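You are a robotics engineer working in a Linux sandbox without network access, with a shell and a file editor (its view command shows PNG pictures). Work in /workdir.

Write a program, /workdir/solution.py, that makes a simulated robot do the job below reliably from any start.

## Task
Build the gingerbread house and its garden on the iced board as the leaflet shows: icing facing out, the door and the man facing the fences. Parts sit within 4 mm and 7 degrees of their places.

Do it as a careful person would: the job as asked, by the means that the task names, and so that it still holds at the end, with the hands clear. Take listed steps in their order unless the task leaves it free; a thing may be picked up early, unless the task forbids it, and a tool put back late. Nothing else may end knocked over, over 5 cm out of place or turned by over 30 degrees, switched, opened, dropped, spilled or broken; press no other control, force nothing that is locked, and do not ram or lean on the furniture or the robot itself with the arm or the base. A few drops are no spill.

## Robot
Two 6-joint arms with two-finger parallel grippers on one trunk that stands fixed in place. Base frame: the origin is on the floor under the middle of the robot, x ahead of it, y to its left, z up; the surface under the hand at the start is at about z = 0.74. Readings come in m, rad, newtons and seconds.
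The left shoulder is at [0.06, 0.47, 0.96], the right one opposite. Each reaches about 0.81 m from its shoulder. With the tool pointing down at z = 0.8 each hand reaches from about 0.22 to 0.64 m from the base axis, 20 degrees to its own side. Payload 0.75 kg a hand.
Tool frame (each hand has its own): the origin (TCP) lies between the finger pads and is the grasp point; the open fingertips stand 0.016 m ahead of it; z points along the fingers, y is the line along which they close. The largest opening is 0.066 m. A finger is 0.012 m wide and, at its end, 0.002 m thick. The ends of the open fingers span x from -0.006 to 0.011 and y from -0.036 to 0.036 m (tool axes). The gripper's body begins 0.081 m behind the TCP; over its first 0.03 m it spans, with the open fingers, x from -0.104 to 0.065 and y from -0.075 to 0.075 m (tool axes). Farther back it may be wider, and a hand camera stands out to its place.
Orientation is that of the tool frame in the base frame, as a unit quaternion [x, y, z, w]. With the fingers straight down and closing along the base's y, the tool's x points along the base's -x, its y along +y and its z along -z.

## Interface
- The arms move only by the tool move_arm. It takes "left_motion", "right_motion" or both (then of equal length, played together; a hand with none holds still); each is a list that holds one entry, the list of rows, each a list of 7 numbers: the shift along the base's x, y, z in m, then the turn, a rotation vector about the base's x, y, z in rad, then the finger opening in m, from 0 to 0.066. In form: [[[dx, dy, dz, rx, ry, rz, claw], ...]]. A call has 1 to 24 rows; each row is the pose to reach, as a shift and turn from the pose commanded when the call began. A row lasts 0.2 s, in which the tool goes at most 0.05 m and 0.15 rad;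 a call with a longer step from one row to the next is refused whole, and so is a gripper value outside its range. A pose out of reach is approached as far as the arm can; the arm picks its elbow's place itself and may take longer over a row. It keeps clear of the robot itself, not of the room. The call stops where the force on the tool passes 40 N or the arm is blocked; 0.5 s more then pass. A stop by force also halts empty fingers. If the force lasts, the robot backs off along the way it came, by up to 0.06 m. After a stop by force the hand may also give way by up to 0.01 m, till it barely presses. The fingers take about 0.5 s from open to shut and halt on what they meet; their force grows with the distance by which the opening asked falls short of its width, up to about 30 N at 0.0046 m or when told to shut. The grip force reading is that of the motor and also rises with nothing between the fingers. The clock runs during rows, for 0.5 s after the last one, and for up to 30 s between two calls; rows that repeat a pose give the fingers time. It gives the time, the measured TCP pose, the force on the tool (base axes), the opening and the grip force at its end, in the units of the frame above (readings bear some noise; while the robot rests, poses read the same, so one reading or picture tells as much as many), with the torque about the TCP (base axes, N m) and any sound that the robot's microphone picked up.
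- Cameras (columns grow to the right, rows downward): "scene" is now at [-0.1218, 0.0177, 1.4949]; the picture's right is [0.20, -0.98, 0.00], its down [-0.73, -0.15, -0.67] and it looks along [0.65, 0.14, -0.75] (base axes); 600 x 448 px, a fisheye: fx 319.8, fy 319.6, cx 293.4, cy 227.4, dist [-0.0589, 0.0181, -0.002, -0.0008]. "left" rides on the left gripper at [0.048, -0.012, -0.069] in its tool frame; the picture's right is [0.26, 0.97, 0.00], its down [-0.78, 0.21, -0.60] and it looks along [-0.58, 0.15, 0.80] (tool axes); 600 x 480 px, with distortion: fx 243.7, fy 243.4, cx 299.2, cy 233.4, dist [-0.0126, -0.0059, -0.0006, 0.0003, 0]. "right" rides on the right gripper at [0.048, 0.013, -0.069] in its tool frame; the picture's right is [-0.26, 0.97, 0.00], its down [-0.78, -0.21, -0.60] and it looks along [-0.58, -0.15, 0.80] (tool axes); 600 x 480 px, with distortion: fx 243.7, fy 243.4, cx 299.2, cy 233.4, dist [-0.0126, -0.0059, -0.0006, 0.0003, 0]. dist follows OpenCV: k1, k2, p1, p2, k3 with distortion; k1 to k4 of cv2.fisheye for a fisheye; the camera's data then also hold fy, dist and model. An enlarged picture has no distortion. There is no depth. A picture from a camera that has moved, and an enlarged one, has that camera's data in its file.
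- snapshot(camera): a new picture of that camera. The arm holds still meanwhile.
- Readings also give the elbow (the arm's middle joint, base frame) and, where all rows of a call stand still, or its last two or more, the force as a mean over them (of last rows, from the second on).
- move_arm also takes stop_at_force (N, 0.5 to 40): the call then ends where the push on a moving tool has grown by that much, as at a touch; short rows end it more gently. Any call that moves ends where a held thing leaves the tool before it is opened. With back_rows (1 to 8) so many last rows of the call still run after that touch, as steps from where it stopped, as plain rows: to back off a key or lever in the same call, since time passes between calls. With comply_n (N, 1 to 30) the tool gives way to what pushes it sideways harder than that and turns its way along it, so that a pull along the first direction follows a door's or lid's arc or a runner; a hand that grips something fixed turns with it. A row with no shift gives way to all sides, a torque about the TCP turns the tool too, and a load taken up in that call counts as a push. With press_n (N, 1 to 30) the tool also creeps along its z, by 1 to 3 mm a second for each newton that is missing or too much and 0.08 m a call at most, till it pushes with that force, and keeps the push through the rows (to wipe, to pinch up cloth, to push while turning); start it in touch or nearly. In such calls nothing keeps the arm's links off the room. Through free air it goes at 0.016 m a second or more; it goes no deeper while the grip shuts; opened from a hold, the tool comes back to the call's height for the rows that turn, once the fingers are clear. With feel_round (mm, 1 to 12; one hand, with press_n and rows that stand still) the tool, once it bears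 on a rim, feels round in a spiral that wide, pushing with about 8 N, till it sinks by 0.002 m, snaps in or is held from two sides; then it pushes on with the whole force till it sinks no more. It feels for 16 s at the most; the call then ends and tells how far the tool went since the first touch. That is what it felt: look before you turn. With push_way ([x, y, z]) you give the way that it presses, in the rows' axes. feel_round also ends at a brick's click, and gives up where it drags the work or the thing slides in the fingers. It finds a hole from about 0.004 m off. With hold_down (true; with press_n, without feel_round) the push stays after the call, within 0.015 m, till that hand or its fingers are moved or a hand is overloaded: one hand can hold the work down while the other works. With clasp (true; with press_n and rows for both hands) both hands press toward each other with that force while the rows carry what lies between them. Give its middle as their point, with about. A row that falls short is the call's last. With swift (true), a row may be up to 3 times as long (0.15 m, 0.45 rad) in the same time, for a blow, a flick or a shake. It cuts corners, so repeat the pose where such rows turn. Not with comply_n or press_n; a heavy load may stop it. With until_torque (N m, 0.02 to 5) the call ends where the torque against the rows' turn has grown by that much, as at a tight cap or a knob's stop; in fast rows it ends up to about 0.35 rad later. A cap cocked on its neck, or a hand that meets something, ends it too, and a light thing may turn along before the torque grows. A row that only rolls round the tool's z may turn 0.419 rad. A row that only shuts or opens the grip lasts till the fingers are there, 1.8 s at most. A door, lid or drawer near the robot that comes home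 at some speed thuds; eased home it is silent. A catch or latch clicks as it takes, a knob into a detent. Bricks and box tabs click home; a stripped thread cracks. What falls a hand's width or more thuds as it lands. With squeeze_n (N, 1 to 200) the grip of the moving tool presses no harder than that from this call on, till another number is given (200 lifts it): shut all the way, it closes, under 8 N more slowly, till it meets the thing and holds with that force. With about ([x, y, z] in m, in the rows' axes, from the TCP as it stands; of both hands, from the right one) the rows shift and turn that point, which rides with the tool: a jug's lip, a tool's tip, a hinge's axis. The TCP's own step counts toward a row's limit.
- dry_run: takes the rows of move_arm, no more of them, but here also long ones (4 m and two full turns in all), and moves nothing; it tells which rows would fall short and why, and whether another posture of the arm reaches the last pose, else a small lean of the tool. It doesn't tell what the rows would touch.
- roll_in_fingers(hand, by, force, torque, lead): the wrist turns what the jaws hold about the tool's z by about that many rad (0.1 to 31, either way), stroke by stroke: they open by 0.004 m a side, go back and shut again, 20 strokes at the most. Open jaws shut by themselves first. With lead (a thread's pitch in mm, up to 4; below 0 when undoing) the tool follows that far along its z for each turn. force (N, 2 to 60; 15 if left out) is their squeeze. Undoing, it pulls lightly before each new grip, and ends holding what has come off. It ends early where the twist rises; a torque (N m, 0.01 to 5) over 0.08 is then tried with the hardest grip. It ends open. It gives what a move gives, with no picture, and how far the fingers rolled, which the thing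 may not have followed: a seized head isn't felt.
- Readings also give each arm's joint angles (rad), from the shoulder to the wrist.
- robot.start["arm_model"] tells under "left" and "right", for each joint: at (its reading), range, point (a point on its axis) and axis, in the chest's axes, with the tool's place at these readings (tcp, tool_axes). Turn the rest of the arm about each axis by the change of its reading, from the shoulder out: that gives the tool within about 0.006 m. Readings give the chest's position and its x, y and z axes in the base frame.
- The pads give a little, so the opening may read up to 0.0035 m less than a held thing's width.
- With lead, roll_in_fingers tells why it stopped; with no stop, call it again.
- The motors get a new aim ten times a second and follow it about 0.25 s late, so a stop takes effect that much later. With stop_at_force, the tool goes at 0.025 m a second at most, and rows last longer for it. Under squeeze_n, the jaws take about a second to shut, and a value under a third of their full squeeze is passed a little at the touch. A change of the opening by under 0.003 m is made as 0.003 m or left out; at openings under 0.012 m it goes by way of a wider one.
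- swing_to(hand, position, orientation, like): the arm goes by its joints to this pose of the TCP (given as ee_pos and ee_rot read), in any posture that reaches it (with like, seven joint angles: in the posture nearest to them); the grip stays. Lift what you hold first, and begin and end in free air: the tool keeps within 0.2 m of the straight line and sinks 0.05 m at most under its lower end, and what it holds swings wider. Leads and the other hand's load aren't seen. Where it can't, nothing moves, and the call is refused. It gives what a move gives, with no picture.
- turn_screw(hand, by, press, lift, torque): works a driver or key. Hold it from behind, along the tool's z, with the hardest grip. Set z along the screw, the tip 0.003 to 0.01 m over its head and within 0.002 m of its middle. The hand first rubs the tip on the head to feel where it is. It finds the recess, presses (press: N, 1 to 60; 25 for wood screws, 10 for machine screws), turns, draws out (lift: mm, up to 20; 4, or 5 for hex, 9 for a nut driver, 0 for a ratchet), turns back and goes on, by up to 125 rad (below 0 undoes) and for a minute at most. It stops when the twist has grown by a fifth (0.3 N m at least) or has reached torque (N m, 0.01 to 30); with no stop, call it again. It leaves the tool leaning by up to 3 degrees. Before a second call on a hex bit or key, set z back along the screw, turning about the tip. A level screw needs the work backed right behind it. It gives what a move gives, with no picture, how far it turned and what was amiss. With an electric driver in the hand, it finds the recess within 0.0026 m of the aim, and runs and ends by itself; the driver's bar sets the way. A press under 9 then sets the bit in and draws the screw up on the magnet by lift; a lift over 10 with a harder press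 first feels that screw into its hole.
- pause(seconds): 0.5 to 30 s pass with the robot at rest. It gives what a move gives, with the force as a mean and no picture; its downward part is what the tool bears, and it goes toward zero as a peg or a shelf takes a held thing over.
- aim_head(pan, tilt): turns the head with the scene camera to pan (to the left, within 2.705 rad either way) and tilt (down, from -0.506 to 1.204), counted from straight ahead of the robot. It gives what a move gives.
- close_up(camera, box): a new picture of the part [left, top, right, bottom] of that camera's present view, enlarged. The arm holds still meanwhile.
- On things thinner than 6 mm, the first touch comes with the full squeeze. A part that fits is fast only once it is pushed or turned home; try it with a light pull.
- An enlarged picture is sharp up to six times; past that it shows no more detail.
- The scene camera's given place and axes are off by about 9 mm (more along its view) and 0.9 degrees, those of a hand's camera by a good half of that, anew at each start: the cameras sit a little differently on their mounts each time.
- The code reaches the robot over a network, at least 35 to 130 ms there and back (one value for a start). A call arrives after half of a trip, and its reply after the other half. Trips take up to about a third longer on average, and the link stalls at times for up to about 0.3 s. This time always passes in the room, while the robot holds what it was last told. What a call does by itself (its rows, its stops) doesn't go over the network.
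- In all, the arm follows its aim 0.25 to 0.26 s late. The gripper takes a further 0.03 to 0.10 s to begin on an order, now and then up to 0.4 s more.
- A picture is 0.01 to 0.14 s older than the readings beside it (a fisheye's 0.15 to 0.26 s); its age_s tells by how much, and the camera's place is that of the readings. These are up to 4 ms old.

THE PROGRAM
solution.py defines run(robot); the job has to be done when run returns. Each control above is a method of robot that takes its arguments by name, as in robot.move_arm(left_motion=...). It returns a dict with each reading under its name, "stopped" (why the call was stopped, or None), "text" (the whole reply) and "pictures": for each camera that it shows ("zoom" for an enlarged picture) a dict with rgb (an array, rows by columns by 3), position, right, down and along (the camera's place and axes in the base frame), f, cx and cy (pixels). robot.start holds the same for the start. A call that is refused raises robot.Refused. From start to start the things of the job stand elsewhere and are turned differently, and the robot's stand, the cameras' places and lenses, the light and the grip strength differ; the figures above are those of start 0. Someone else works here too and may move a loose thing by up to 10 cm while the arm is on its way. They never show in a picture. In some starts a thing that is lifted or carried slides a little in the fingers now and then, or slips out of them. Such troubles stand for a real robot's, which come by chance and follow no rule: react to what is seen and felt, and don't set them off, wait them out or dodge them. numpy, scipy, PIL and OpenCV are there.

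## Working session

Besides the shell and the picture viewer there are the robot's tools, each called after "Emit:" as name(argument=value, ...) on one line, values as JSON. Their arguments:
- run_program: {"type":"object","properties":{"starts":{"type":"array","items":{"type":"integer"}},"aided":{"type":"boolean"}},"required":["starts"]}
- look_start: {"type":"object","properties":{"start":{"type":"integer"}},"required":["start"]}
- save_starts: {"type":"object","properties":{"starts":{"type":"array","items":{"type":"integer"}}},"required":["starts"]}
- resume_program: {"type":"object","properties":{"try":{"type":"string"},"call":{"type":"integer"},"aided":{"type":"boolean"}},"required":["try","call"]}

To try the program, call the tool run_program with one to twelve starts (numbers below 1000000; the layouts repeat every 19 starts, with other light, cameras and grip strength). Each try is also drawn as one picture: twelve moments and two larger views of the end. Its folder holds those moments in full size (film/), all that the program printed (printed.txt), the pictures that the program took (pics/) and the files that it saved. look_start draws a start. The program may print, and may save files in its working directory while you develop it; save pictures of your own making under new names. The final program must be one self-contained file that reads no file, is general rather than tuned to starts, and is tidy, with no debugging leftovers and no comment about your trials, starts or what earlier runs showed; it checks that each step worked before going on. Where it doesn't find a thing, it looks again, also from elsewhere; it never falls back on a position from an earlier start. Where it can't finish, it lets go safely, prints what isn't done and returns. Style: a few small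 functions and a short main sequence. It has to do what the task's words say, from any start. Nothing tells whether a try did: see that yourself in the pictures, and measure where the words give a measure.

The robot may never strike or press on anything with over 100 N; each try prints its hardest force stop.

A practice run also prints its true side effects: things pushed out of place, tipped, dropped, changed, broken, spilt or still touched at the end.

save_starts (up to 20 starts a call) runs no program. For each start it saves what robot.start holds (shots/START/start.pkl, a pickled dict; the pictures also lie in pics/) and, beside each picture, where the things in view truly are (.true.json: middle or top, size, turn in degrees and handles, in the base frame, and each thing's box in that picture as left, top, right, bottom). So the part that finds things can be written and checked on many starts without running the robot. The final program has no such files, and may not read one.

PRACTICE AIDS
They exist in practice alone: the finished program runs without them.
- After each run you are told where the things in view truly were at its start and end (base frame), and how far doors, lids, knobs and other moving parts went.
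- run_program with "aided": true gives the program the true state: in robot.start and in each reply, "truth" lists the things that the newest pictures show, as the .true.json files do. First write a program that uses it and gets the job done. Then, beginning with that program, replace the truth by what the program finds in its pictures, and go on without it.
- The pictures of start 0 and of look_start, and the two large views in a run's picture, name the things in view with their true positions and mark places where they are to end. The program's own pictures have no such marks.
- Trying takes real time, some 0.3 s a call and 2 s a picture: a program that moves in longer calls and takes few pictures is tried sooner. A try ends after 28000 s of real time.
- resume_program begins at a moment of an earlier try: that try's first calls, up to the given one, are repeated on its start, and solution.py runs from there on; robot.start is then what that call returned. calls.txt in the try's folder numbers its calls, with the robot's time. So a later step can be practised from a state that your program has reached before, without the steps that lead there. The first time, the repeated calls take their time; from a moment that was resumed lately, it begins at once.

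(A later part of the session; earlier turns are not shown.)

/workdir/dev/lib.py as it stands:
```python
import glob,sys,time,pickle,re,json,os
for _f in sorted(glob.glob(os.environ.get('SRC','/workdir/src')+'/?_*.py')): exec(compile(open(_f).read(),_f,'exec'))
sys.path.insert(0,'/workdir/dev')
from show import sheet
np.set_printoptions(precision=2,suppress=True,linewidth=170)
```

```bash
cd /workdir; cat src/g_skills.py; cat dev/wrap.py dev/keep.py dev/x4.py dev/build.py
```

```text
# ---------------------------------------------------------------- getting to know the table and the arms

def peer_at(world, spot):
    """Brings the camera of an empty hand over a spot; returns that camera, or None."""
    for distance, arm in itertools.product((0.24, 0.32), sorted(world.arms, key=lambda arm: norm(arm.shoulder[:3, 3] - spot))):
        views = viewpoints(world, arm, spot, distance, 0.04) if arm.load is None else ()
        if len(views):
            park(world, world.other(arm))
            arm.claw = WIDE
            travel(world, arm, views[0])
            return arm.camera


def search_by_hand(world, thing, spots):
    """Seeks a thing around these spots with the hands' cameras."""
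    return any(seek(world, world.picture(camera, spot[None], 0.25), thing) for spot in spots if (camera := peer_at(world, spot)))


def still_there(world, thing):
    """Checks from the head, else from close by, that a thing is about where it was. What is hidden counts as there."""
    if look(world, world.scene, thing)[0]:
        return True
    camera = peer_at(world, middle_of(thing))
    if camera is None or look(world, camera, thing)[0] is not False:
        return True
    support = thing.parent
    return bool(support) and try_poses(world, world.picture(camera, corners(thing), 0.03), thing, [thing.local],
                                       lambda part, local: lay(part, support, local, 4))


def find(world, thing):
    """Looks for a thing where it was, then all over the table, then from elsewhere. A loose part is also looked at
    from above, since one view leaves its height and tilt open."""
    last, fixed = middle_of(thing), thing.kind.steady or thing.parent in (world.board, *world.stands)
    park(world, *world.arms)
    if fixed and thing.parent:
        find(world, thing.parent)
    if thing.known and fixed and still_there(world, thing):
        return
    park(world, *world.arms)
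    seen = thing.known and not fixed and look(world, world.scene, thing)[0] or seek(world, overview(world), thing, 4)
    if seen and not thing.kind.steady:
        T = thing.T
        if not search_by_hand(world, thing, [middle_of(thing)]):
            put_loose(thing, T)
            seen = look(world, world.scene, thing)[0]
    spots = table_spots(world.table, 0.24)
    if not (seen or search_by_hand(world, thing, [last, *spots[np.argsort(norm(spots - last))]])):
        raise Trouble(f'can\'t find the {thing.kind.name}')


def calibrate(world, arm):
    """Finds how an arm's camera is mounted and how its joints read, from its fingers and the board."""
    arm.claw, tried, good, mount = WIDE, [], 0, 0
    while good < 4 or mount < 2:
        views = viewpoints(world, arm, world.board.T[:3, 3], 0.27 if good else 0.35, 0.04 if good else 0.07)
        if len(tried) == 10 or not len(views):
            raise Trouble(f'the {arm.name} camera doesn\'t make out the board')
        novelty = norm(views[:, None] - tried).min(1) if tried else -np.arange(len(views))
        tried.append(views[np.argmax(novelty if good or not tried else novelty > 0.7)])
        travel(world, arm, tried[-1])
        if mount < 2:
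            mount += bool(measure(world, world.picture(arm.camera, apply(arm.hand.T, fingers(WIDE).corners)), arm.hand))
        if look(world, arm.camera, world.board)[0]:
            good += 1
        else:
            find(world, world.board)
    park(world, arm)


def survey(world):
    """Seeks all things from the head, and once more those that were missed."""
    wide = overview(world)
    for tries in 3, 5:
        for thing in world.leaflet, world.board, *world.stands, *world.loose:
            if not thing.known:
                seek(world, wide, thing, tries)


def get_ready(world):
    park(world, *sorted(world.arms, key=lambda arm: -arm.side * arm.T[1, 3]))
    world.robot.aim_head(pan=0.0, tilt=0.87)
    world.scene.put(None, camera_pose(world.robot.snapshot(camera='scene')['pictures']['scene']), spread((8, 8, 12), 0.9))
    survey(world)
    for thing in world.board, world.leaflet, *world.stands[:2]:
        if not thing.known:
            find(world, thing)
    for arm in world.arms:
        calibrate(world, arm)
    overview(world)


# ---------------------------------------------------------------- handling a part

def sight(world, arm, part):
    """Measures a part and what bears it with a hand's camera, else with the head's."""
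    for camera in arm.camera, world.scene:
        seen = look(world, camera, *filter(None, (part.parent, part)))
        if seen[-1]:
            return
        if seen[0] and part.parent in world.stands and part.kind is not CANDY:
            return
    raise Trouble(f'the {part.kind.name} isn\'t where it should be')


def holds(arm, width):
    return max(0.6, width - 4.5) < arm.gap < width + 3


def in_hand(arm, local, doubt=1):
    """Notes how the load lies in the hand. It can slide and turn between the pads."""
    pivot = inv(local) @ pads(arm.pinch)
    arm.load.put(arm.hand, local, spread((doubt, 0.4, doubt), (1.2, 2 * doubt, 1.2), pivot), spread((3, 0.5, 3), (2.5, 6, 2.5), pivot))


def take(world, arm, part, G, grip):
    """Grips a part so that the hand lies at G on it. Tells whether it did, or found that this grip won't do."""
    grips = grips_of(part.kind)
    pinch, arm.claw, planned = grips.pinches[grip], grips.gaps[grip], part.T @ G
    travel(world, arm, arm.solve(planned @ BACK))
    if abs(arm.gap - arm.claw) > 3:
        arm.grip(arm.claw)
    for back, within in (-25, (3, 2, 6, 3)), (0, (1.5, 1.2, 2.5, 2)):
        sight(world, arm, part)
        change = step_between(planned, part.T @ G)
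        if norm(change[:3]) > 4 * MM or norm(change[3:]) > 5 * DEG:
            if not np.isfinite(grip_costs(world, part, way_out(world, part), arm, G[None], [arm.claw])[0, 0]):
                arm.glide(planned @ BACK, 12)
                return False
        arm.settle(part.T @ G @ at(z=back), part.T @ G, within)
    arm.grip(0)
    if not holds(arm, pinch.width):
        raise Trouble(f'the fingers missed the {part.kind.name}')
    arm.load, arm.pinch = part, pinch
    in_hand(arm, inv(G))
    return True


def let_go(arm, last=None):
    """Opens the hand, moves it to a last pose at the part, and draws it back."""
    arm.grip(opening(arm.pinch))
    arm.load = None
    if last is not None:
        arm.glide(last, 3, True)
    arm.glide(arm.hand.T @ at(z=-20), 6)
    arm.glide(arm.hand.T @ at(z=-40), 14)


def check_load(world, arm, *more, around=()):
    """Measures these things and how the load lies in the hand, with both cameras. Tells of each whether it was seen."""
    if not holds(arm, arm.pinch.width):
        raise Trouble(f'the {arm.load.kind.name} has left the hand')
    return np.array([look(world, camera, *more, arm.load, around=around) for camera in (world.scene, arm.camera)], bool).any(0)


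def examine(world, arm):
    """Shows the load to the head's camera to find how it lies in the hand, however far it has turned."""
    part, local, pivot = arm.load, arm.load.local, pads(arm.pinch)
    spot = np.array([0.36, 0.14 * arm.side, 1.0])
    facing = pose(spot, axes(X, (world.scene.T[:3, 3] - spot) * (1 if local[1, 1] < 0 else -1))) @ turn(0, -40 * DEG)
    q = arm.solve(np.array([facing @ turn(0, a) @ turn(2, b) @ turn(1, np.arange(0, 360, 20) * DEG)
                            for a in np.array([0, 25, -25]) * DEG for b in np.array([0, 30, -30]) * DEG]).reshape(-1, 4, 4))
    q = q[strain(q) < 2]
    q = q[room_of(arm, q, arm.gap, world.obstacles(part), 0.04, part) > 0.03]
    for goal in q[np.argsort(strain(q) + 0.3 * np.abs(q - arm.q) @ LEVERS)][:9:4]:
        travel(world, arm, goal)
        if check_load(world, arm)[0]:
            return
        turned = pivot @ turn(1, np.arange(-90, 91, 15) * DEG) @ inv(pivot) @ local
        if try_poses(world, world.picture(world.scene, corners(part), 0.06), part, turned, lambda _, T: in_hand(arm, T, 6)):
            return
        in_hand(arm, local)


def pick_up(world, arm, part, G, grip):
    park(world, world.other(arm))
    if take(world, arm, part, G, grip):
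        for T in way_out(world, part)[1:]:
            arm.glide(T @ G, 6, True)
        check_load(world, arm)


def hand_over(world, giver, part, q, G, grip):
    travel(world, giver, q)
    if not check_load(world, giver)[0]:
        examine(world, giver)
        travel(world, giver, q)
    if take(world, world.other(giver), part, G, grip):
        let_go(giver)
        park(world, giver)
        check_load(world, world.other(giver))


def insert(world, arm, place, S):
    """Brings the load from the start of a place's way to its end. Where that fails, it goes back the way it came."""
    def hand(T):
        return footing(world, place) @ T @ S @ inv(part.local)

    def measure_all():
        look(world, arm.camera, world.board, *bearers(world, place), part, around=[apply(frame, part.kind.core.corners)])

    part, (end, entry) = arm.load, place.way[:2]
    frame = footing(world, place) @ pose(end[:3, 3], axes(entry[:3, 3] - end[:3, 3], Y))
    try:
        for k in range(len(place.way) - 2, 0, -1):
            if k in (1, len(place.way) - 2):
                arm.settle(hand(place.way[k]), frame, (3, 3, 5, 3))
                measure_all()
                arm.settle(hand(place.way[k]), frame, (1.3, 0.5 if part.kind is ROOF else 1.3, 3, 1.5), 4)
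            else:
                arm.glide(hand(place.way[k]), 3, True)
        for share in 0.35, -0.1:
            arm.glide(hand(blend(end, entry, share)), 3, True)
            measure_all()
            error = twist_of(inv(frame) @ part.T @ inv(footing(world, place) @ blend(end, entry, max(share, 0)) @ S) @ frame)
            if error[2] > 4.5 * MM or norm(error[3:]) > 4 * DEG or not holds(arm, arm.pinch.width):
                raise Trouble(f'the {part.kind.name} doesn\'t go in')
    except Trouble:
        for T in place.way[k:]:
            arm.glide(hand(T), 5, True)
        raise


def put_down(world, arm, part, place, S):
    """Brings a part into a place, and lets go."""
    def hover():
        travel(world, arm, arm.solve(footing(world, place) @ place.way[-1] @ S @ inv(part.local)))
        around = [apply(world.board.T @ place.local, part.kind.core.corners)]
        return check_load(world, arm, world.board, *bearers(world, place), around=around)

    park(world, world.other(arm))
    seen = hover()
    if not seen[0]:
        find(world, world.board)
    if not seen[-1]:
        examine(world, arm)
    if not np.isfinite(held_costs(world, arm, [place])[0, np.abs(part.kind.turns - S).sum((1, 2)).argmin()]):
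        return
    if not (seen[0] and seen[-1]):
        hover()
    insert(world, arm, place, S)
    seat = footing(world, place) @ place.local
    last = None if place.lean is HERE else seat @ place.lean @ S @ inv(part.local)
    lay(part, world.board, inv(world.board.T) @ seat @ S, 0.7)
    let_go(arm, last)
    sight(world, arm, part)


# ---------------------------------------------------------------- choosing what to do next

def misfit(world, part, place):
    """How far a part is from a place, where 1 is the most that will do."""
    if not part.known or part.kind is not place.kind or world.holder(part):
        return np.inf
    return offset(world, part, place)


def offset(world, part, place):
    offsets = inv(world.board.T @ place.local @ part.kind.turns) @ part.T
    shift = norm(apply(offsets, [part.kind.core.centre])[:, 0] - part.kind.core.centre)
    cosine = offsets[:, 2, 2] if part.kind.round else (np.trace(offsets, axis1=1, axis2=2) - 2) / 2
    return np.maximum(shift / (3.3 * MM), np.arccos(cosine.clip(-1, 1)) / (6 * DEG)).min()


def way_out(world, part):
    """The poses through which a part is lifted from where it lies."""
    for place in itertools.chain(*STEPS):
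        if place.kind is part.kind and offset(world, part, place) < 3:
            return world.board.T @ place.way @ inv(world.board.T @ place.local) @ part.T
    return straight(part.kind, part.T, 14).way


def held_costs(world, arm, places):
    """What it costs to put the load down as it is held, at each of these places (rows) in each of its turns."""
    grip = inv(arm.load.local)[None], [opening(arm.pinch)]
    return np.array([grip_costs(world, arm.load, footing(world, place) @ place.way, arm, *grip)[:, 0] + place.cost for place in places])


def plan_pick(world, part, value):
    grips = grips_of(part.kind)
    costs = np.array([grip_costs(world, part, way_out(world, part), arm, grips.poses, grips.gaps) for arm in world.arms])
    total = costs + value[:, None]
    if np.isfinite(total.min()):
        arm, turned, grip = np.unravel_index(total.argmin(), total.shape)
        return pick_up, world.arms[arm], part, part.kind.turns[turned] @ grips.poses[grip], grip


def plan_put(world, arm, places, limit):
    costs = held_costs(world, arm, places)
    where, turned = np.unravel_index(costs.argmin(), costs.shape)
    return (put_down, arm, arm.load, places[where], arm.load.kind.turns[turned]) if costs.min() < limit else None


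def plan_carry(world, arm, places, value):
    part, grips, limit = arm.load, grips_of(arm.load.kind), held_costs(world, arm, places).min()
    handed = value[world.arms.index(world.other(arm))] + swap_costs(part.kind.turns @ inv(part.local), grips.poses).min(0)
    for grip in np.argsort(handed)[:25]:
        if handed[grip] < limit and (found := meeting(world, part, arm, grip)):
            return hand_over, arm, part, *found, grip
    return plan_put(world, arm, places, np.inf)


def plan(world, part, place):
    """The next step (a function and its arguments) that brings a part nearer to its place."""
    arm, goals, stops = world.holder(part), list(leanings(place)), []
    if arm and (step := plan_put(world, arm, goals, 2 * HAND_OVER)):
        return step
    for more in free_places(world, part):
        value, stops = costs_to_go(world, part, goals, stops + more)
        if step := plan_carry(world, arm, goals + stops, value) if arm else plan_pick(world, part, value):
            return step
    raise Trouble(f'no grip gets the {part.kind.name} to its place')


def recover(world):
    """After a step that went wrong: draws the empty hands back."""
    for arm in world.arms:
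        if arm.load and not holds(arm, arm.pinch.width):
            put_loose(arm.load, arm.load.T)
            arm.load.known, arm.load = False, None
        if arm.load is None and np.abs(arm.q - arm.home).max() > 0.1:
            arm.grip(max(arm.claw, min(WIDE, arm.gap + 12), 20))
            park(world, arm)


def fill(world, place):
    """Brings a part that isn't in a place of its own to this one."""
    def spare(part):
        return part.kind is place.kind and all(misfit(world, part, other) > 1 for other in itertools.chain(*STEPS))

    if any(misfit(world, part, place) <= 1 for part in world.things):
        return
    part = min(filter(spare, world.things), key=lambda part: norm(part.T[:3, 3] - (world.board.T @ place.local)[:3, 3]))
    doubtful = part.parent is None or not part.parent.known
    for _ in range(16):
        try:
            if doubtful:
                recover(world)
                doubtful = not world.holder(part) and find(world, part)
            if misfit(world, part, place) <= 1:
                return
            step, *arguments = plan(world, part, place)
            step(world, *arguments)
        except (Trouble, world.robot.Refused) as error:
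            print(error)
            doubtful = True
    raise Trouble(f'the {part.kind.name} doesn\'t get to its place')


def open_places(world):
    return [place for place in itertools.chain(*STEPS) if all(misfit(world, part, place) > 1 for part in world.things)]


def inspect(world):
    """Checks from the head that all parts on the board are still as they were put."""
    find(world, world.board)
    for part in world.carried_by(world.board):
        if look(world, world.scene, part)[0] is False:
            find(world, part)


def clear_hands(world):
    """Lays down what a hand still holds, and draws both back."""
    for arm in world.arms:
        if arm.load and (step := plan_put(world, arm, list(itertools.chain(*free_places(world, arm.load))), np.inf)):
            put_down(world, *step[1:])
    park(world, *world.arms)


def run(robot):
    world = World(robot)
    for job in build, clear_hands:
        try:
            job(world)
        except (Trouble, robot.Refused) as error:
            print('Stopped:', error)
    missing = [place.kind.name for place in open_places(world)]
    print('Not done: ' + ', '.join(missing) if missing else 'All parts are in their places.')


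def build(world):
    get_ready(world)
    for done in range(1, len(STEPS) + 1):
        for _ in range(3):
            for place in itertools.chain(*STEPS[:done]):
                fill(world, place)
            inspect(world)
            if not any(place is other for place in itertools.chain(*STEPS[:done]) for other in open_places(world)):
                break
        else:
            raise Trouble('parts don\'t stay in their places')
_G=dict(calls=[],meas=[],cks={},notes=[],n=0,truth=None,t=0)
def _say(*a): print('[%d]'%_G['n'],*a); _G['notes'].append((_G['n'],' '.join(map(str,a))))
class _Robot:
    def __init__(s,r): s.r=r; s.start=r.start; s.Refused=r.Refused
    def __getattr__(s,name):
        def call(**kw):
            _G['n']+=1
            try: o=getattr(s.r,name)(**kw)
            except s.Refused as e: _G['calls'].append((_G['n'],name,kw,dict(refused=str(e)))); raise
            _G['truth']=o.get('truth',_G['truth']); _G['t']=o.get('time',_G['t'])
            _G['calls'].append((_G['n'],name,kw,{k:({c:{a:b for a,b in p.items() if a!='rgb'} for c,p in v.items()} if k=='pictures' else v) for k,v in o.items()}))
            return o
        return call
def _name(t): return t.kind.name if t.kind else 'fingers'
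_picture=World.picture
def _pic(w,*a,**k):
    v=_picture(w,*a,**k); v.n=_G['n']; return v
World.picture=_pic
_measure=measure
def measure(w,view,thing,*a,**k):
    before=_dumps((w,view.__class__,{x:y for x,y in view.__dict__.items() if x not in('blurred','solids')},thing,a,k)) if _G.get('full',1) else None
    _G['fits']=[]; t0=time.process_time(); T0=thing.T.copy()
    r=_measure(w,view,thing,*a,**k)
    _G['meas'].append(dict(n=view.n,name=_name(thing),cam=view.camera.name,r=r,fits=list(_G['fits']),before=before,T0=T0,T=thing.T.copy(),camT=view.camera.T.copy(),
        board=w.board.T.copy(),truth=_G['truth'],cpu=time.process_time()-t0,held=bool(w.holder(thing))))
    return r
_fit=fit
def fit(*a,**k):
    m=_fit(*a,**k); _G.setdefault('fits',[]).append((m.share,m.count,m.twist)); return m
def _ck(w,tag): _G['cks'][_G['n']]=(tag,_dumps(w))
_plan=plan
def plan(w,part,place):
    _ck(w,'plan '+part.kind.name); step=_plan(w,part,place)
    if _G.get('verbose',1): _G['notes'].append((_G['n'],'%s %s %s'%(step[0].__name__,step[1].name,part.kind.name)))
    return step
_get_ready=get_ready
def get_ready(w):
    _G['w']=w
    if not _G.get('resumed'): _get_ready(w); _ck(w,'ready')
_World=World
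_run=run
def _main(robot): _run(robot)
def _resume(run_dir,n):
    _G.update(resumed=pickle.load(open(f'/workdir/runs/{run_dir}/log.pkl','rb'))['cks'][n][1],n=n) if isinstance(run_dir,str) else _G.update(resumed=base64.b64decode(run_dir),n=n)
def World(robot):
    return _loads(_G['resumed'],robot) if _G.get('resumed') else _World(robot)
_print=print
def print(*a):
    _print(*((('[%d]'%_G['n'],) if not str(a[0]).startswith('[') else ())+a))
    if not str(a[0]).startswith('['): _G['notes'].append((_G['n'],'!! '+' '.join(map(str,a))))
def run(robot):
    t0=time.time(); np.set_printoptions(precision=2,suppress=True,linewidth=200)
    _G['start']={k:v for k,v in robot.start.items() if k!='pictures'}
    try: _main(_Robot(robot))
    except BaseException: _print(traceback.format_exc()[-1500:])
    w=_G.pop('w',None)
    if w: _ck(w,'end')
    _print('calls %d sim %.0f s real %.0f s cpu %.0f s'%(_G['n'],_G['t'],time.time()-t0,time.process_time()))
    pickle.dump(_G,open('log.pkl','wb'))
import pickle, time, traceback, io, zlib, base64
_KINDS={k.name:k for k in (BOARD,LEAFLET,DOOR,WINDOW,SIDE,TREE,MAN,FENCE,ROOF,CANDY,RED_LOLLY,YELLOW_LOLLY,*STANDS)}
_REG={**{('K',n):k for n,k in _KINDS.items()},**{('L',n):k.look for n,k in _KINDS.items()},**{('C',n):k.core for n,k in _KINDS.items()},
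      ('S','G'):GROUND,('S','T'):TRUNK,('S','F'):FOREARM,('S','U'):UPPER_ARM}
_IDS={id(v):k for k,v in _REG.items()}
_CLS={c.__name__:c for c in (World,Frame,Arm,Belief,Solid,View,Pinch,Place,Match)}
class _P(pickle.Pickler):
    def persistent_id(s,o):
        if type(o).__name__=='_Robot': return ('R',)
        if isinstance(o,type) and _CLS.get(o.__name__) is o: return ('T',o.__name__)
        if isinstance(o,np.ndarray) and o.ndim==3 and o.shape[2]==3 and o.size>100000: return ('I',o.shape)
        return _IDS.get(id(o))
    def reducer_override(s,o):
        if _CLS.get(type(o).__name__) is type(o):
            if isinstance(o,tuple): return tuple.__new__,(type(o),tuple(o))
            return object.__new__,(type(o),),o.__dict__
        return NotImplemented
def _dumps(o):
    b=io.BytesIO(); _P(b).dump(o); return zlib.compress(b.getvalue(),1)
def _loads(b,robot=None):
    class U(pickle.Unpickler):
        def persistent_load(s,k):
            return robot if k[0]=='R' else _CLS[k[1]] if k[0]=='T' else np.zeros(k[1],np.uint8) if k[0]=='I' else _REG[k]
    return U(io.BytesIO(zlib.decompress(b))).load()
_KEYS={0: [0.498, -0.078, 0.517, 0.196, 0.535, -0.372], 1: [0.462, -0.042, 0.476, 0.222, 0.466, -0.322], 2: [0.427, -0.148, 0.452, 0.111, 0.432, -0.42], 3: [0.462, -0.042, 0.463, 0.22, 0.476, -0.33], 4: [0.462, 0.028, 0.475, 0.266, 0.499, -0.266], 5: [0.462, 0.028, 0.483, 0.265, 0.49, -0.265], 6: [0.462, 0.028, 0.466, 0.284, 0.467, -0.244], 7: [0.498, -0.007, 0.503, 0.243, 0.553, -0.303], 8: [0.392, 0.028, 0.419, 0.269, 0.404, -0.262], 9: [0.533, -0.042, 0.545, 0.22, 0.559, -0.328], 10: [0.462, -0.113, 0.476, 0.16, 0.491, -0.415], 11: [0.462, 0.028, 0.476, 0.289, 0.486, -0.252], 12: [0.392, -0.113, 0.414, 0.138, 0.397, -0.385], 13: [0.427, -0.007, 0.436, 0.23, 0.466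, -0.289], 14: [0.462, -0.113, 0.481, 0.161, 0.468, -0.385], 15: [0.427, -0.078, 0.432, 0.172, 0.497, -0.385], 16: [0.392, 0.028, 0.409, 0.287, 0.387, -0.266], 17: [0.462, 0.028, 0.481, 0.279, 0.453, -0.267], 18: [0.392, 0.028, 0.421, 0.287, 0.4, -0.248]}
class _Skip(BaseException): pass
_print2=print
def print(*a):
    _print2(*a)
    if not str(a[0]).startswith('['):
        _G['tr']=_G.get('tr',0)+1
        if _G['tr']>_G.get('maxtr',3): raise _Skip()
def _main(robot):
    w=World(robot); get_ready(w); P=list(itertools.chain(*STEPS))
    key=min(_KEYS,key=lambda k:norm(np.array(_KEYS[k])-np.concatenate([t.T[:2,3] for t in (w.board,*w.stands[:2])]))); fails=0
    _say('layout',key,'unknown',[t.kind.name for t in w.things if not t.known])
    for i in _JOBS[key]:
        _G['tr']=0
        try: fill(w,P[i]); _say('DONE',i,'%.2f'%min(misfit(w,p,P[i]) for p in w.things),'t=%.0f'%_G['t'])
        except (_Skip,Trouble) as e:
            _say('SKIP',i,P[i].kind.name,e); fails+=1; _G['tr']=0
            if i<7 or fails>1: return
            clear_hands(w)
    _G['tr']=0; inspect(w); _say('misfits',[round(float(min(misfit(w,p,P[i]) for p in w.things)),2) for i in _JOBS[key]])
import glob,sys
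src=''.join(open(f).read() for f in sorted(glob.glob('/workdir/src/?_*.py')))
extra=''.join('\n\n'+open('/workdir/dev/'+f).read() for f in sys.argv[1:] if f.endswith('.py'))
extra+=''.join('\n'+f for f in sys.argv[1:] if not f.endswith('.py'))+'\n'
open('/workdir/solution.py','w').write(src+(extra if sys.argv[1:] else ''))
print(len(src.splitlines()),'lines')
```

```bash
cd /workdir; ls dev runs; cat dev/reg.py dev/t27.py dev/t26.py; cat /tmp/ed.py; ls dev/lib* 2>/dev/null
```

```text
dev:
ana.py
arm12.pkl
arm13.pkl
arm4.pkl
arm8.pkl
ba.py
base0.py
build.py
devlib.py
e1.py
e2.py
fing.pkl
keep.py
lib.py
mock.py
models0.py
p1_geo.py
p2_solid.py
p4_eye.py
rect.py
reg.py
show.py
t1.py
t10.py
t11.py
t12.py
t13.py
t14.py
t15.py
t16.py
t17.py
t18.py
t19.py
t2.py
t20.py
t21.py
t22.py
t23.py
t24.py
t25.py
t26.py
t27.py
t3.py
t4.py
t5.py
t6.py
t7.py
t8.py
t9.py
wrap.py
x1.py
x2.py
x3.py
x4.py

runs:
002_start1
003_start0
004_start19
004_start20
004_start21
004_start22
004_start23
004_start24
004_start25
004_start26
004_start27
004_start28
004_start29
004_start30
005_start18
006_start12
006_start13
006_start4
006_start8
007_start0
007_start13
007_start8
007_start9
008_start12
008_start13
008_start8
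009_start12
010_start12
010_start13
010_start15
010_start4
011_start31
011_start32
011_start33
011_start38
011_start42
011_start43
011_start46
011_start49
# regression: re-measure logged pictures; prints share and error against truth (old -> new)
import sys
__name__='x'
exec(open('/workdir/dev/ana.py').read())
def err(m,T,be):
    t=truth_of(m,T)
    if t is None: return np.nan,np.nan
    k=_KINDS[m['name']]; e=norm(apply(T,k.core.centre)-t['centre']-be(m['n']))/MM
    a=abs(np.degrees(np.arccos(T[2,2]))-t['tilt'])
    if not k.round: a=np.hypot(a,(np.degrees(np.arctan2(T[1,0],T[0,0]))-t['yaw']+90)%180-90) if t['tilt']<20 else a
    return e,a
f0=fit; fits=[]
def fit(*a,**k):
    r=f0(*a,**k); fits.append(r); return r
rows={}
for R in sys.argv[2:]:
    G=load(R); be=board_error(G)
    for i,m in enumerate(G['meas']):
        if not m['before'] or not re.search(sys.argv[1],m['name']): continue
        w,v,t,a,k=restore(G,m); fits.clear(); t0=time.process_time(); r=measure(w,v,t,*a,**k)
        rows.setdefault((m['name'][:9],m['cam'][0]=='s',m['held']),[]).append((m['r'] is True,r is True,m['fits'][-1][0],fits[-1].share,*err(m,m['T'],be),*err(m,t.T,be),time.process_time()-t0,r is None))
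for k,v in sorted(rows.items()):
    v=np.array(v,float); q=lambda c:'%.1f/%.1f'%(np.nanmedian(v[:,c]),np.nanmax(v[:,c])) if np.isfinite(v[:,c]).any() else '-'
    print('%-9s %s%s n%3d ok %3d>%3d none %d share %.2f>%.2f min %.2f>%.2f mm %s>%s deg %s>%s cpu %.2f'%(k[0],'s' if k[1] else 'h','*' if k[2] else ' ',len(v),v[:,0].sum(),v[:,1].sum(),v[:,9].sum(),np.median(v[:,2]),np.median(v[:,3]),v[:,2].min(),v[:,3].min(),q(4),q(6),q(5),q(7),v[:,8].mean()))
__name__="x"; exec(open("/workdir/dev/ana.py").read()); exec(open('/workdir/dev/mock.py').read().split("class R:")[0].split('\n',1)[1])
try: P=pickle.load(open('/workdir/dev/lolly.pkl','rb'))
except Exception: P={}
for d in sorted(glob.glob('/workdir/runs/*/log.pkl')):
    k=int(d.split('start')[1].split('/')[0])%19
    try: G=pickle.load(open(d,'rb'))
    except Exception: continue
    for name,c,yaw,tilt in LAY[k]:
        if 'lollipop' in name:
            for m in G.get('meas',()):
                if m['name']==name and m['r'] and not m.get('held') and norm(apply(m['T'],RED_LOLLY.core.centre)-c)<0.02 and m['fits'][-1][0]>0.7:
                    P[k,name]=np.degrees(np.arctan2(m['T'][1,2],m['T'][0,2]))
for k in range(19): print(k,[(round(P[k,n]),round((P[k,n]-yaw+180)%360-180)) if (k,n) in P else None for n,c,yaw,t in LAY[k] if 'lollipop' in n],end='; ')
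pickle.dump(P,open('/workdir/dev/lolly.pkl','wb'))
for r in '11:43','11:46','11:33','11:31','11:49':
    G=load(r); print(r,sorted({round(c[3][s+'_finger_gap']*1000,1) for c in G['calls'] if 'time' in c[3] for s in('left','right') if c[3][s+'_gripper_force']>5}))
__name__="x"; exec(open("/workdir/dev/ana.py").read())
for r,n in ('11:33',80),('11:49',80):
    G=load(r); ck=max(k for k in G['cks'] if k<=n); w=_loads(G['cks'][ck][1]); t=w.loose[2]; arm=w.arms[1]
    print(r,'head',apply(t.T,[0,0,.0634])*1000,'tip',t.T[:3,3]*1000,'offsets',arm.offsets/DEG,'leaflet',w.leaflet.T[:3,3]*1000)
    g=grips_of(t.kind); H=(t.T@t.kind.turns[:,None]@g.poses).reshape(-1,4,4); gaps=np.tile(g.gaps,24); q=arm.solve(H)
    reach=np.isfinite(q).all(1); print(' reach',reach.sum(),'limits',np.isfinite(strain(q)).sum())
    i=np.flatnonzero(reach); rooms=np.array([room_of(arm,q[k,None],gaps[k],w.obstacles(t),0.01)[0] for k in i])/MM
    for k,room in sorted(zip(i,rooms),key=lambda x:-x[1])[:7]:
        print('  room %.1f'%room,g.pinches[k%len(g.gaps)].point[2],g.pinches[k%len(g.gaps)].width,'z',H[k,:3,2],'x',H[k,:3,0],'q',q[k],'up',arm.solve(at(z=42)@H[k])[[2,4]],'back',arm.solve(H[k]@BACK)[[2,4]])
import re
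def sub(f,a,b,n=1):
    p='/workdir/src/'+f; s=open(p).read(); assert s.count(a)>=1,(f,a); assert n==0 or s.count(a)==n,(f,a,s.count(a)); open(p,'w').write(s.replace(a,b))
def cut(f,a,b,new):
    p='/workdir/src/'+f; s=open(p).read(); i=s.index(a); j=s.index(b,i) if b else len(s); open(p,'w').write(s[:i]+new+s[j:])
dev/lib.py
```

```bash
cd /workdir; cat dev/mock.py; cat dev/ana.py; cat lay.txt | head -40
```

```text
exec(open('/workdir/dev/lib.py').read())
def layouts():
    L={}
    for line in open('/workdir/lay.txt'):
        if line.startswith('START'): cur=L.setdefault(int(line.split()[1]),[]); continue
        m=re.match(r'\s+([a-z ]+?)\s+(\[.*?\]) (\[.*?\]) (\S+) (\S+) ',line)
        cur.append((m[1],np.array(eval(m[2])),float(m[4]),float(m[5])))
    return L
LAY=layouts()
class R:
    class Refused(Exception): pass
def mock_world(k):
    r=R(); r.start=pickle.load(open(f'/workdir/shots/{k}/start.pkl','rb'))
    w=World(r); w.scene.put(None,at(-120,0,1490),0)
    for s in w.stands: s.known=False
    roofs=[t for t in w.loose if t.kind is ROOF]
    for name,c,yaw,tilt in LAY[k]:
        flat=pose([*c[:2],TABLE])@at(yaw=yaw)
        if name=='iced board':
            w.board.put(None,flat,0); w.leaflet.put(None,flat@at(0,220),0)
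            w.table=Solid([(box(c[0]/MM-200,c[0]/MM+520,c[1]/MM-650,c[1]/MM+650,715,740),CLOTH)])
        if name=='wall stand': w.stands[0].put(None,flat,0)
        if name=='gingerbread door gable' and not w.stands[0].known: w.stands[0].put(None,flat@at(0,-35),0)
        if name=='gingerbread man' and not w.stands[1].known: w.stands[1].put(None,flat,0)
        if name=='trimmings stand': w.stands[1].put(None,flat,0)
        if name=='candy stick': w.stands[2].put(None,flat,0)
        if name=='gingerbread roof': roofs.pop().put(None,flat,0)
        if 'lollipop' in name:
            t=next(t for t in w.loose if t.kind.name==name)
            t.put(None,pose(c)@at(yaw=yaw)@turn(0,tilt*DEG)@pose(-t.kind.core.centre),0)
    for a in w.arms: a.q=a.home.copy(); a.correct(0)
    return w
ROWS=[0]
def _drive(self,path,wait,touching=False):
    ROWS[0]+=len(path)+wait+2.5
    self.q=np.array(path[-1]); self.correct(0)
def _grip(self,gap):
    ROWS[0]+=7; self.claw=gap; self.gap=gap if gap else self._w
Arm.drive=_drive; Arm.grip=_grip
LOOKS=[0]
def look(w,c,*a,**k): LOOKS[0]+=1; return [True]*len(a)
def find(w,t):
    if not t.known: raise SystemExit
    park(w,*w.arms)
    if t.parent is None and not t.kind.steady and not peer_at(w,middle_of(t)): print('NOPEER',end=' ')
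_take=take
def take(w,arm,part,G,grip):
    arm._w=grips_of(part.kind).pinches[grip].width; arm.gap=grips_of(part.kind).gaps[grip]
    return _take(w,arm,part,G,grip)
_plan=plan
def describe(step):
    f,arm,part=step[:3]; s=f'{f.__name__[:4]}:{arm.name[0]}'
    if f.__name__ in('pick_up','hand_over'):
        p=grips_of(part.kind).pinches[step[-1]]; G=step[-2]; s+=f'({p.point[0]:.0f},{p.point[2]:.0f},w{p.width:.0f})'
    else: s+=('%.0f'%(np.arccos(step[3].lean[2,2])/DEG) if any(step[3].local is p.local for p in itertools.chain(*STEPS)) else 'YARD' if step[3].local is YARD.local else 'TABLE')+f'(z{(w.board.T@step[3].local@step[4]@inv(part.local))[2,2]:.1f})'
    return s
def plan(w,part,place):
    t=time.time(); step=_plan(w,part,place); print(describe(step)+(f'[{time.time()-t:.0f}s]' if time.time()-t>3 else ''),end=' ',flush=True); return step
_route=route
def route(w,arm,goal):
    t=time.time()
    try: r=_route(w,arm,goal)
    except Trouble:
        obs=w.obstacles(arm.load,arms=[w.other(arm)]); print('ROUTEFAIL',arm.q,goal,room_of(arm,np.array([arm.q,goal]),arm.gap if arm.load else max(arm.gap,arm.claw),obs,0.03,arm.load)/MM,w.other(arm).q); raise SystemExit
    if time.time()-t>1.5 or len(r)>3: print('{route %d %.0fs}'%(len(r),time.time()-t),end=' ')
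    return r
if __name__=='__main__':
  for k in map(int,sys.argv[1:]):
    w=mock_world(k); t0=time.time(); ROWS[0]=LOOKS[0]=0
    print('== layout',k,'unknown:',[t.kind.name for t in w.things if not t.known])
    for place in itertools.chain(*STEPS):
        if not any(t.known and t.kind is place.kind and all(misfit(w,t,o)>1 for o in itertools.chain(*STEPS)) for t in w.things): continue
        print(place.kind.name[:6].upper(),end=' ')
        try: fill(w,place)
        except Trouble as e: print('FAILED',e); break
    print('  time %.0f s, sim %.0f s, looks %d'%(time.time()-t0,ROWS[0]*0.2,LOOKS[0]))
exec(open('/workdir/dev/lib.py').read()); exec(open('/workdir/dev/keep.py').read())
def rundir(r):
    if os.path.isdir('/workdir/runs/'+r): return '/workdir/runs/'+r
    a,b=r.split(':'); return '/workdir/runs/%03d_start%s'%(int(a),b)
def load(r):
    G=pickle.load(open(rundir(r)+'/log.pkl','rb')); G['dir']=rundir(r); return G
def image(G,n):
    if 'files' not in G:
        fs=sorted((f for f in glob.glob(G['dir']+'/pics/*.png') if not os.path.basename(f).startswith('000')),key=lambda f:int(os.path.basename(f).split('_')[0]))
        ns=[c[0] for c in G['calls'] if c[3].get('pictures')]
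        if len(ns)!=len(fs): print('picture count',len(ns),len(fs))
        G['files']=dict(zip(ns[::-1],fs[::-1]))
    return cv2.imread(G['files'][n])[...,::-1]
def restore(G,m):
    w,cls,d,thing,a,k=_loads(m['before']); v=object.__new__(View); v.__dict__.update(d); v.blurred={}
    v.image=image(G,m['n']).astype(np.float32); w.stage(v); return w,v,thing,a,k
def overlay(v,things,im=None,reach=3):
    im=np.ascontiguousarray(v.image.astype(np.uint8)) if im is None else im
    for t in things:
        o=Outline(v,t,t.T,700)
        if len(o.points)==0: continue
        off,wt=o.edges(reach); ok=((np.abs(off)<1.3)&(wt>0.15)).any(1)
        for p,k in zip(o.pixels,ok): cv2.circle(im,(int(p[0]*16),int(p[1]*16)),14,(0,255,0) if k else (255,0,255),-1,cv2.LINE_AA,4)
    return im
def line(i,m):
    c=_KINDS[m['name']].core.centre if m['name'] in _KINDS else np.zeros(3)
    d=apply(inv(m['T0'])@m['T'],c)-c
    return '%d:n%d %s %s%s %s %s'%(i,m['n'],m['cam'][0],m['name'][:9],'*' if m['held'] else '',{True:'+',False:'NO',None:'none'}[m['r']],
        ' '.join('%.2f/%d'%f[:2] for f in m['fits']))+(' d%.1f,%.1f'%(norm(d)/MM,norm(twist_of(inv(m['T0'])@m['T'])[3:])/DEG) if m['r'] else '')
if __name__=='__main__':
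    G=load(sys.argv[1]); cmd=sys.argv[2]
    if cmd=='ls':
        lo,hi=(int(sys.argv[3]),int(sys.argv[4])) if len(sys.argv)>3 else (0,1e9)
        items=[(m['n'],0,line(i,m)) for i,m in enumerate(G['meas'])]+[(n,1,'\n#%d %s\n'%(n,t)) for n,t in G['notes']]
        print(re.sub(r'( \| )?\n( \| )?\n?','\n',' | '.join(t for n,_,t in sorted(items,key=lambda x:x[:2]) if lo<=n<=hi)))
    if cmd=='see':
        ims=[];lab=[]
        for i in sys.argv[5:]:
            m=G['meas'][int(i.rstrip('br'))]; w,v,t,a,k=restore(G,m)
            if i[-1] not in 'br':
                r=measure(w,v,t,*a,**k); w.stage(v)
            ims.append(overlay(v,[t]) if i[-1]!='r' else v.image.astype(np.uint8)); lab.append(line(int(i.rstrip('br')),m))
        sheet(ims,'/workdir/pics/m.png',int(sys.argv[3]),float(sys.argv[4]),lab)
class Replay:
    class Refused(Exception): pass
    class End(BaseException): pass
    def __init__(s,G,n=0):
        s.G=G; s.i=next((i for i,c in enumerate(G['calls']) if c[0]>n),0); s.n=n
        s.start=dict(G['start'],pictures={c:dict({k:np.array(v) if isinstance(v,list) else v for k,v in json.load(open(G['dir']+f'/pics/000_{c}.json')).items()},rgb=cv2.imread(G['dir']+f'/pics/000_{c}.png')[...,::-1]) for c in('scene','left','right') if os.path.exists(G['dir']+f'/pics/000_{c}.png')})
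    def __getattr__(s,name):
        def call(**kw):
            if s.i>=len(s.G['calls']) or s.G['calls'][s.i][1]!=name: raise Replay.End(name)
            s.n,_,s.kw,o=s.G['calls'][s.i]; s.i+=1
            if 'refused' in o: raise s.Refused(o['refused'])
            o=dict(o); o['pictures']={c:dict(p,rgb=image(s.G,s.n)) for c,p in o['pictures'].items()}; return o
        return call
TRUE={'door gable':'gingerbread door gable','window gable':'gingerbread window gable','side wall':'gingerbread side wall','roof':'gingerbread roof','man':'gingerbread man','tree':'biscuit tree','fence':'wafer fence'}
def truth_of(m,T):
    if m['name'] not in _KINDS: return None
    k=_KINDS[m['name']]; c=apply(T,k.core.centre); ts=[t for t in m['truth'] or () if t['name']==TRUE.get(m['name'],m['name'])]
    return min(ts,key=lambda t:norm(t['centre']-c)) if ts else None
def board_error(G):
    ms=[m for m in G['meas'] if m['name']=='iced board' and m['r'] and truth_of(m,m['T'])]
    return lambda n:(lambda m:m['T'][:3,3]-np.r_[truth_of(m,m['T'])['centre'][:2],TABLE])(min(ms,key=lambda m:abs(m['n']-n)))
if __name__=='__main__' and cmd=='tr':
    be=board_error(G); lo,hi=int(sys.argv[3]),int(sys.argv[4])
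    for i,m in enumerate(G['meas']):
        if lo<=m['n']<=hi and (sys.argv[5] in m['name']) and (t:=truth_of(m,m['T'])):
            c=_KINDS[m['name']].core.centre; f=lambda T:'%s y%.0f t%.0f'%(((apply(T,c)-t['centre']-be(m['n']))/MM).round(1),np.degrees(np.arctan2(T[1,0],T[0,0])),np.degrees(np.arccos(T[2,2])))
            print(line(i,m),'| before',f(m['T0']),'| after',f(m['T']),'| true',t['yaw'],t['tilt'])
START 0 [0.204, 0.843] [0.2715, 0.1003, 1.069] [0.4188, -0.2503, 1.0059] [-0.1218  0.0177  1.4949] 319.8 [-0.0001, -0.0002, 0.9603] [0.06, 0.47, 0.0]
   biscuit tree               [0.613, -0.426, 0.793] [0.05, 0.008, 0.084] -98.0 0 [0.751, 0.835] {}
   biscuit tree               [0.625, -0.343, 0.793] [0.05, 0.008, 0.084] -98.0 0 [0.751, 0.835] {}
   candy stick                [0.57, -0.519, 0.758] [0.013, 0.013, 0.126] -94.0 90 [0.752, 0.765] {}
   gingerbread door gable     [0.552, 0.199, 0.812] [0.11, 0.01, 0.121] -85.0 0 [0.751, 0.872] {}
   gingerbread man            [0.535, -0.372, 0.786] [0.046, 0.008, 0.069] -98.0 0 [0.751, 0.82] {}
   gingerbread roof           [0.405, 0.412, 0.754] [0.095, 0.132, 0.028] -114.0 0 [0.74, 0.768] {}
   gingerbread roof           [0.749, 0.36, 0.754] [0.095, 0.132, 0.028] 51.0 0 [0.74, 0.768] {}
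   gingerbread side wall      [0.413, 0.187, 0.783] [0.082, 0.008, 0.063] -85.0 0 [0.751, 0.814] {}
   gingerbread side wall      [0.483, 0.193, 0.783] [0.082, 0.008, 0.063] -85.0 0 [0.751, 0.814] {}
   gingerbread window gable   [0.623, 0.206, 0.812] [0.11, 0.008, 0.121] -85.0 0 [0.751, 0.872] {}
   iced board                 [0.498, -0.078, 0.756] [0.3, 0.224, 0.032] -90.0 0 [0.74, 0.771] {}
   red lollipop               [0.799, -0.422, 0.748] [0.024, 0.024, 0.075] 64.0 81 [0.728, 0.769] {}
   trimmings stand            [0.535, -0.372, 0.754] [0.176, 0.22, 0.028] -98.0 0 [0.74, 0.767] {}
   wafer fence                [0.445, -0.402, 0.772] [0.056, 0.008, 0.042] -98.0 0 [0.751, 0.793] {}
   wafer fence                [0.457, -0.319, 0.772] [0.056, 0.008, 0.042] -98.0 0 [0.751, 0.793] {}
   yellow lollipop            [0.498, -0.486, 0.748] [0.024, 0.024, 0.075] 122.0 81 [0.725, 0.771] {}
START 1 [-0.438, 1.018] [0.337, 0.1046, 1.0] [0.3242, -0.1395, 1.055] [-0.1389 -0.0319  1.4807] 319.8 [0.0001, 0.0001, 0.9603] [0.06, 0.47, 0.0]
   biscuit tree               [0.548, -0.275, 0.793] [0.05, 0.008, 0.084] -87.0 0 [0.751, 0.835] {}
   biscuit tree               [0.553, -0.359, 0.793] [0.05, 0.008, 0.084] -87.0 0 [0.751, 0.835] {}
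   candy stick                [0.339, -0.486, 0.758] [0.013, 0.013, 0.126] -57.0 90 [0.752, 0.765] {}
   gingerbread door gable     [0.51, 0.219, 0.812] [0.11, 0.01, 0.121] -94.0 0 [0.751, 0.872] {}
   gingerbread man            [0.466, -0.322, 0.786] [0.046, 0.008, 0.069] -87.0 0 [0.751, 0.82] {}
   gingerbread roof           [0.382, 0.356, 0.754] [0.095, 0.132, 0.028] -90.0 0 [0.74, 0.768] {}
   gingerbread roof           [0.675, 0.341, 0.754] [0.095, 0.132, 0.028] 69.0 0 [0.74, 0.768] {}
   gingerbread side wall      [0.371, 0.23, 0.783] [0.082, 0.008, 0.063] -94.0 0 [0.751, 0.814] {}
   gingerbread side wall      [0.441, 0.225, 0.783] [0.082, 0.008, 0.063] -94.0 0 [0.751, 0.814] {}
   gingerbread window gable   [0.581, 0.214, 0.812] [0.11, 0.008, 0.121] -94.0 0 [0.751, 0.872] {}
   iced board                 [0.462, -0.042, 0.756] [0.3, 0.224, 0.032] -90.0 0 [0.74, 0.771] {}
   red lollipop               [0.606, -0.315, 0.748] [0.024, 0.024, 0.075] 12.0 81 [0.726, 0.771] {}
   wafer fence                [0.379, -0.284, 0.772] [0.056, 0.008, 0.042] -87.0 0 [0.751, 0.793] {}
   wafer fence                [0.383, -0.368, 0.772] [0.056, 0.008, 0.042] -87.0 0 [0.751, 0.793] {}
   wall stand                 [0.476, 0.222, 0.751] [0.132, 0.25, 0.023] -94.0 0 [0.74, 0.762] {}
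   yellow lollipop            [0.57, -0.458, 0.748] [0.024, 0.024, 0.075] 170.0 81 [0.725, 0.771] {}
START 2 [-0.384, 1.201] [0.3518, 0.001, 0.9518] [0.4095, -0.3946, 0.9983] [-0.1509 -0.0227  1.4683] 319.8 [0.0001, 0.0, 0.9601] [0.06, 0.47, 0.0]
   biscuit tree               [0.517, -0.462, 0.793] [0.05, 0.008, 0.084] -90.0 0 [0.751, 0.835] {}
   biscuit tree               [0.517, -0.378, 0.793] [0.05, 0.008, 0.084] -90.0 0 [0.751, 0.835] {}
   candy stick                [0.366, -0.591, 0.758] [0.013, 0.013, 0.126] -91.0 90 [0.752, 0.765] {}
   gingerbread door gable     [0.486, 0.11, 0.812] [0.11, 0.01, 0.121] -92.0 0 [0.751, 0.872] {}
   gingerbread man            [0.432, -0.42, 0.786] [0.046, 0.008, 0.069] -90.0 0 [0.751, 0.82] {}
```

```bash
cd /workdir; sed -i "s/    except Exception: continue/    except Exception: continue\n    if not isinstance(G,dict): continue/" dev/t27.py; timeout 300 python dev/t27.py 2>&1 | tail -12; grep -E "START|lollipop" lay.txt | awk '/START/{printf "\n%s %s:",$1,$2} /lollipop/{printf " %s %s%s%s yaw %s t%s;",$1,$3,$4,$5,$9,$10}'
```

```text
0 [(-177, 119), (-139, 99)]; 1 [None, None]; 2 [None, None]; 3 [None, None]; 4 [(167, 52), None]; 5 [(-102, 117), (109, 58)]; 6 [None, None]; 7 [None, None]; 8 [(-61, -89), (-72, 108)]; 9 [None, None]; 10 [None, None]; 11 [(-104, -97), (-130, 90)]; 12 [(-87, 88), (-49, 88)]; 13 [(-164, 60), (59, -86)]; 14 [(175, 104), (138, 117)]; 15 [None, None]; 16 [None, None]; 17 [None, None]; 18 [None, None]; 11:43 [22.1, 22.2]
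11:46 [4.0, 6.3, 6.6, 21.5, 21.8, 22.8, 23.4]
11:33 [7.4, 7.6, 22.1, 22.3]
11:31 [4.2, 22.2]
11:49 [22.0]

START 0: red [0.799,-0.422,0.748] yaw 64.0 t81; yellow [0.498,-0.486,0.748] yaw 122.0 t81;
START 1: red [0.606,-0.315,0.748] yaw 12.0 t81; yellow [0.57,-0.458,0.748] yaw 170.0 t81;
START 2: red [0.313,-0.67,0.748] yaw 20.0 t81; yellow [0.575,-0.637,0.748] yaw -22.0 t81;
START 3: red [0.701,-0.452,0.748] yaw 15.0 t81; yellow [0.426,-0.468,0.772] yaw -110.0 t139;
START 4: red [0.391,-0.166,0.758] yaw 115.0 t102; yellow [0.367,-0.274,0.772] yaw 169.0 t139;
START 5: red [0.337,-0.035,0.748] yaw 141.0 t81; yellow [0.353,-0.364,0.757] yaw 51.0 t100;
START 6: red [0.544,-0.345,0.753] yaw 165.0 t92; yellow [0.317,-0.382,0.748] yaw -20.0 t81;
START 7: red [0.349,-0.207,0.748] yaw 16.0 t81; yellow [0.497,-0.449,0.759] yaw 125.0 t104;
START 8: red [0.525,-0.063,0.752] yaw 28.0 t90; yellow [0.211,-0.173,0.748] yaw -180.0 t81;
START 9: red [0.436,-0.396,0.754] yaw 41.0 t94; yellow [0.483,-0.219,0.748] yaw -86.0 t81;
START 10: red [0.33,-0.262,0.748] yaw 178.0 t81; yellow [0.491,-0.71,0.748] yaw 20.0 t81;
START 11: red [0.666,-0.092,0.748] yaw -7.0 t81; yellow [0.638,-0.365,0.752] yaw 140.0 t90;
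START 12: red [0.518,-0.166,0.748] yaw -175.0 t81; yellow [0.519,-0.367,0.753] yaw -137.0 t92;
START 13: red [0.592,-0.409,0.748] yaw 136.0 t81; yellow [0.595,-0.19,0.753] yaw 145.0 t92;
START 14: red [0.771,-0.345,0.748] yaw 71.0 t81; yellow [0.646,-0.66,0.748] yaw 21.0 t81;
START 15: red [0.731,-0.502,0.748] yaw 22.0 t81; yellow [0.38,-0.685,0.752] yaw 27.0 t90;
START 16: red [0.588,-0.157,0.748] yaw 156.0 t81; yellow [0.704,-0.34,0.748] yaw 65.0 t81;
START 17: red [0.329,-0.32,0.755] yaw 49.0 t96; yellow [0.466,-0.35,0.756] yaw 2.0 t97;
START 18: red [0.285,-0.368,0.748] yaw 127.0 t81; yellow [0.62,-0.427,0.748] yaw 81.0 t81;
```

```bash
cd /workdir; (timeout 550 python dev/reg.py 'lolli|tree|fence|side|door' 11:43 11:31 11:32 2>&1 | tail -30)
```

```text
door gabl h  n 13 ok   5>  5 none 8 share 0.37>0.37 min 0.00>0.00 mm 1.4/5.3>1.4/5.3 deg 0.2/5.0>0.2/5.0 cpu 0.16
door gabl h* n  5 ok   5>  5 none 0 share 0.68>0.70 min 0.67>0.69 mm 1.9/2.4>1.9/2.4 deg 0.2/0.4>0.2/0.4 cpu 0.32
door gabl s  n  3 ok   3>  3 none 0 share 0.91>0.91 min 0.91>0.91 mm 1.4/1.5>1.4/1.5 deg 0.1/0.2>0.1/0.2 cpu 0.49
door gabl s* n  2 ok   2>  2 none 0 share 0.94>0.94 min 0.93>0.93 mm 1.6/1.9>1.6/1.9 deg 0.3/0.4>0.3/0.4 cpu 0.33
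red lolli h  n  8 ok   8>  8 none 0 share 0.92>0.91 min 0.73>0.73 mm 1.6/3.1>1.6/3.1 deg 0.2/0.8>0.2/0.9 cpu 0.23
red lolli h* n 15 ok  14> 12 none 0 share 0.65>0.63 min 0.48>0.33 mm 2.0/7.0>2.1/7.0 deg 0.4/4.0>0.4/4.0 cpu 0.14
red lolli s  n  7 ok   7>  7 none 0 share 0.86>0.86 min 0.70>0.70 mm 2.7/10.1>2.7/10.1 deg 0.1/0.4>0.1/0.4 cpu 0.24
red lolli s* n  7 ok   5>  4 none 0 share 0.55>0.52 min 0.32>0.31 mm 1.7/7.0>1.4/7.0 deg 0.3/4.4>0.3/3.0 cpu 0.47
side wall h  n  6 ok   6>  6 none 0 share 0.81>0.81 min 0.76>0.51 mm 1.6/2.1>1.8/2.1 deg 0.3/1.0>0.3/0.3 cpu 0.28
side wall h* n 16 ok  15> 15 none 0 share 0.75>0.70 min 0.45>0.49 mm 1.7/3.0>1.6/3.0 deg 0.5/1.3>0.5/1.3 cpu 0.23
side wall s  n  2 ok   2>  2 none 0 share 0.88>0.88 min 0.79>0.79 mm 1.5/1.5>1.5/1.5 deg 0.6/0.6>0.6/0.6 cpu 0.22
side wall s* n  7 ok   7>  7 none 0 share 0.94>0.94 min 0.73>0.73 mm 1.8/2.9>1.8/2.9 deg 0.5/0.6>0.5/0.7 cpu 0.30
yellow lo h  n 16 ok   9> 11 none 0 share 0.62>0.73 min 0.04>0.03 mm 8.0/93.8>6.3/93.8 deg 14.0/95.0>13.0/95.0 cpu 0.33
yellow lo h* n 13 ok  13> 13 none 0 share 0.62>0.62 min 0.56>0.57 mm 1.2/5.0>1.2/5.0 deg 7.9/16.8>7.9/16.8 cpu 0.31
yellow lo s  n 15 ok  10> 11 none 3 share 0.62>0.67 min 0.00>0.00 mm 9.6/93.8>9.4/93.8 deg 13.8/95.0>13.8/95.0 cpu 0.23
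yellow lo s* n  5 ok   2>  2 none 3 share 0.00>0.00 min 0.00>0.00 mm 2.2/5.5>2.2/5.5 deg 7.3/11.8>7.3/11.8 cpu 0.11
```

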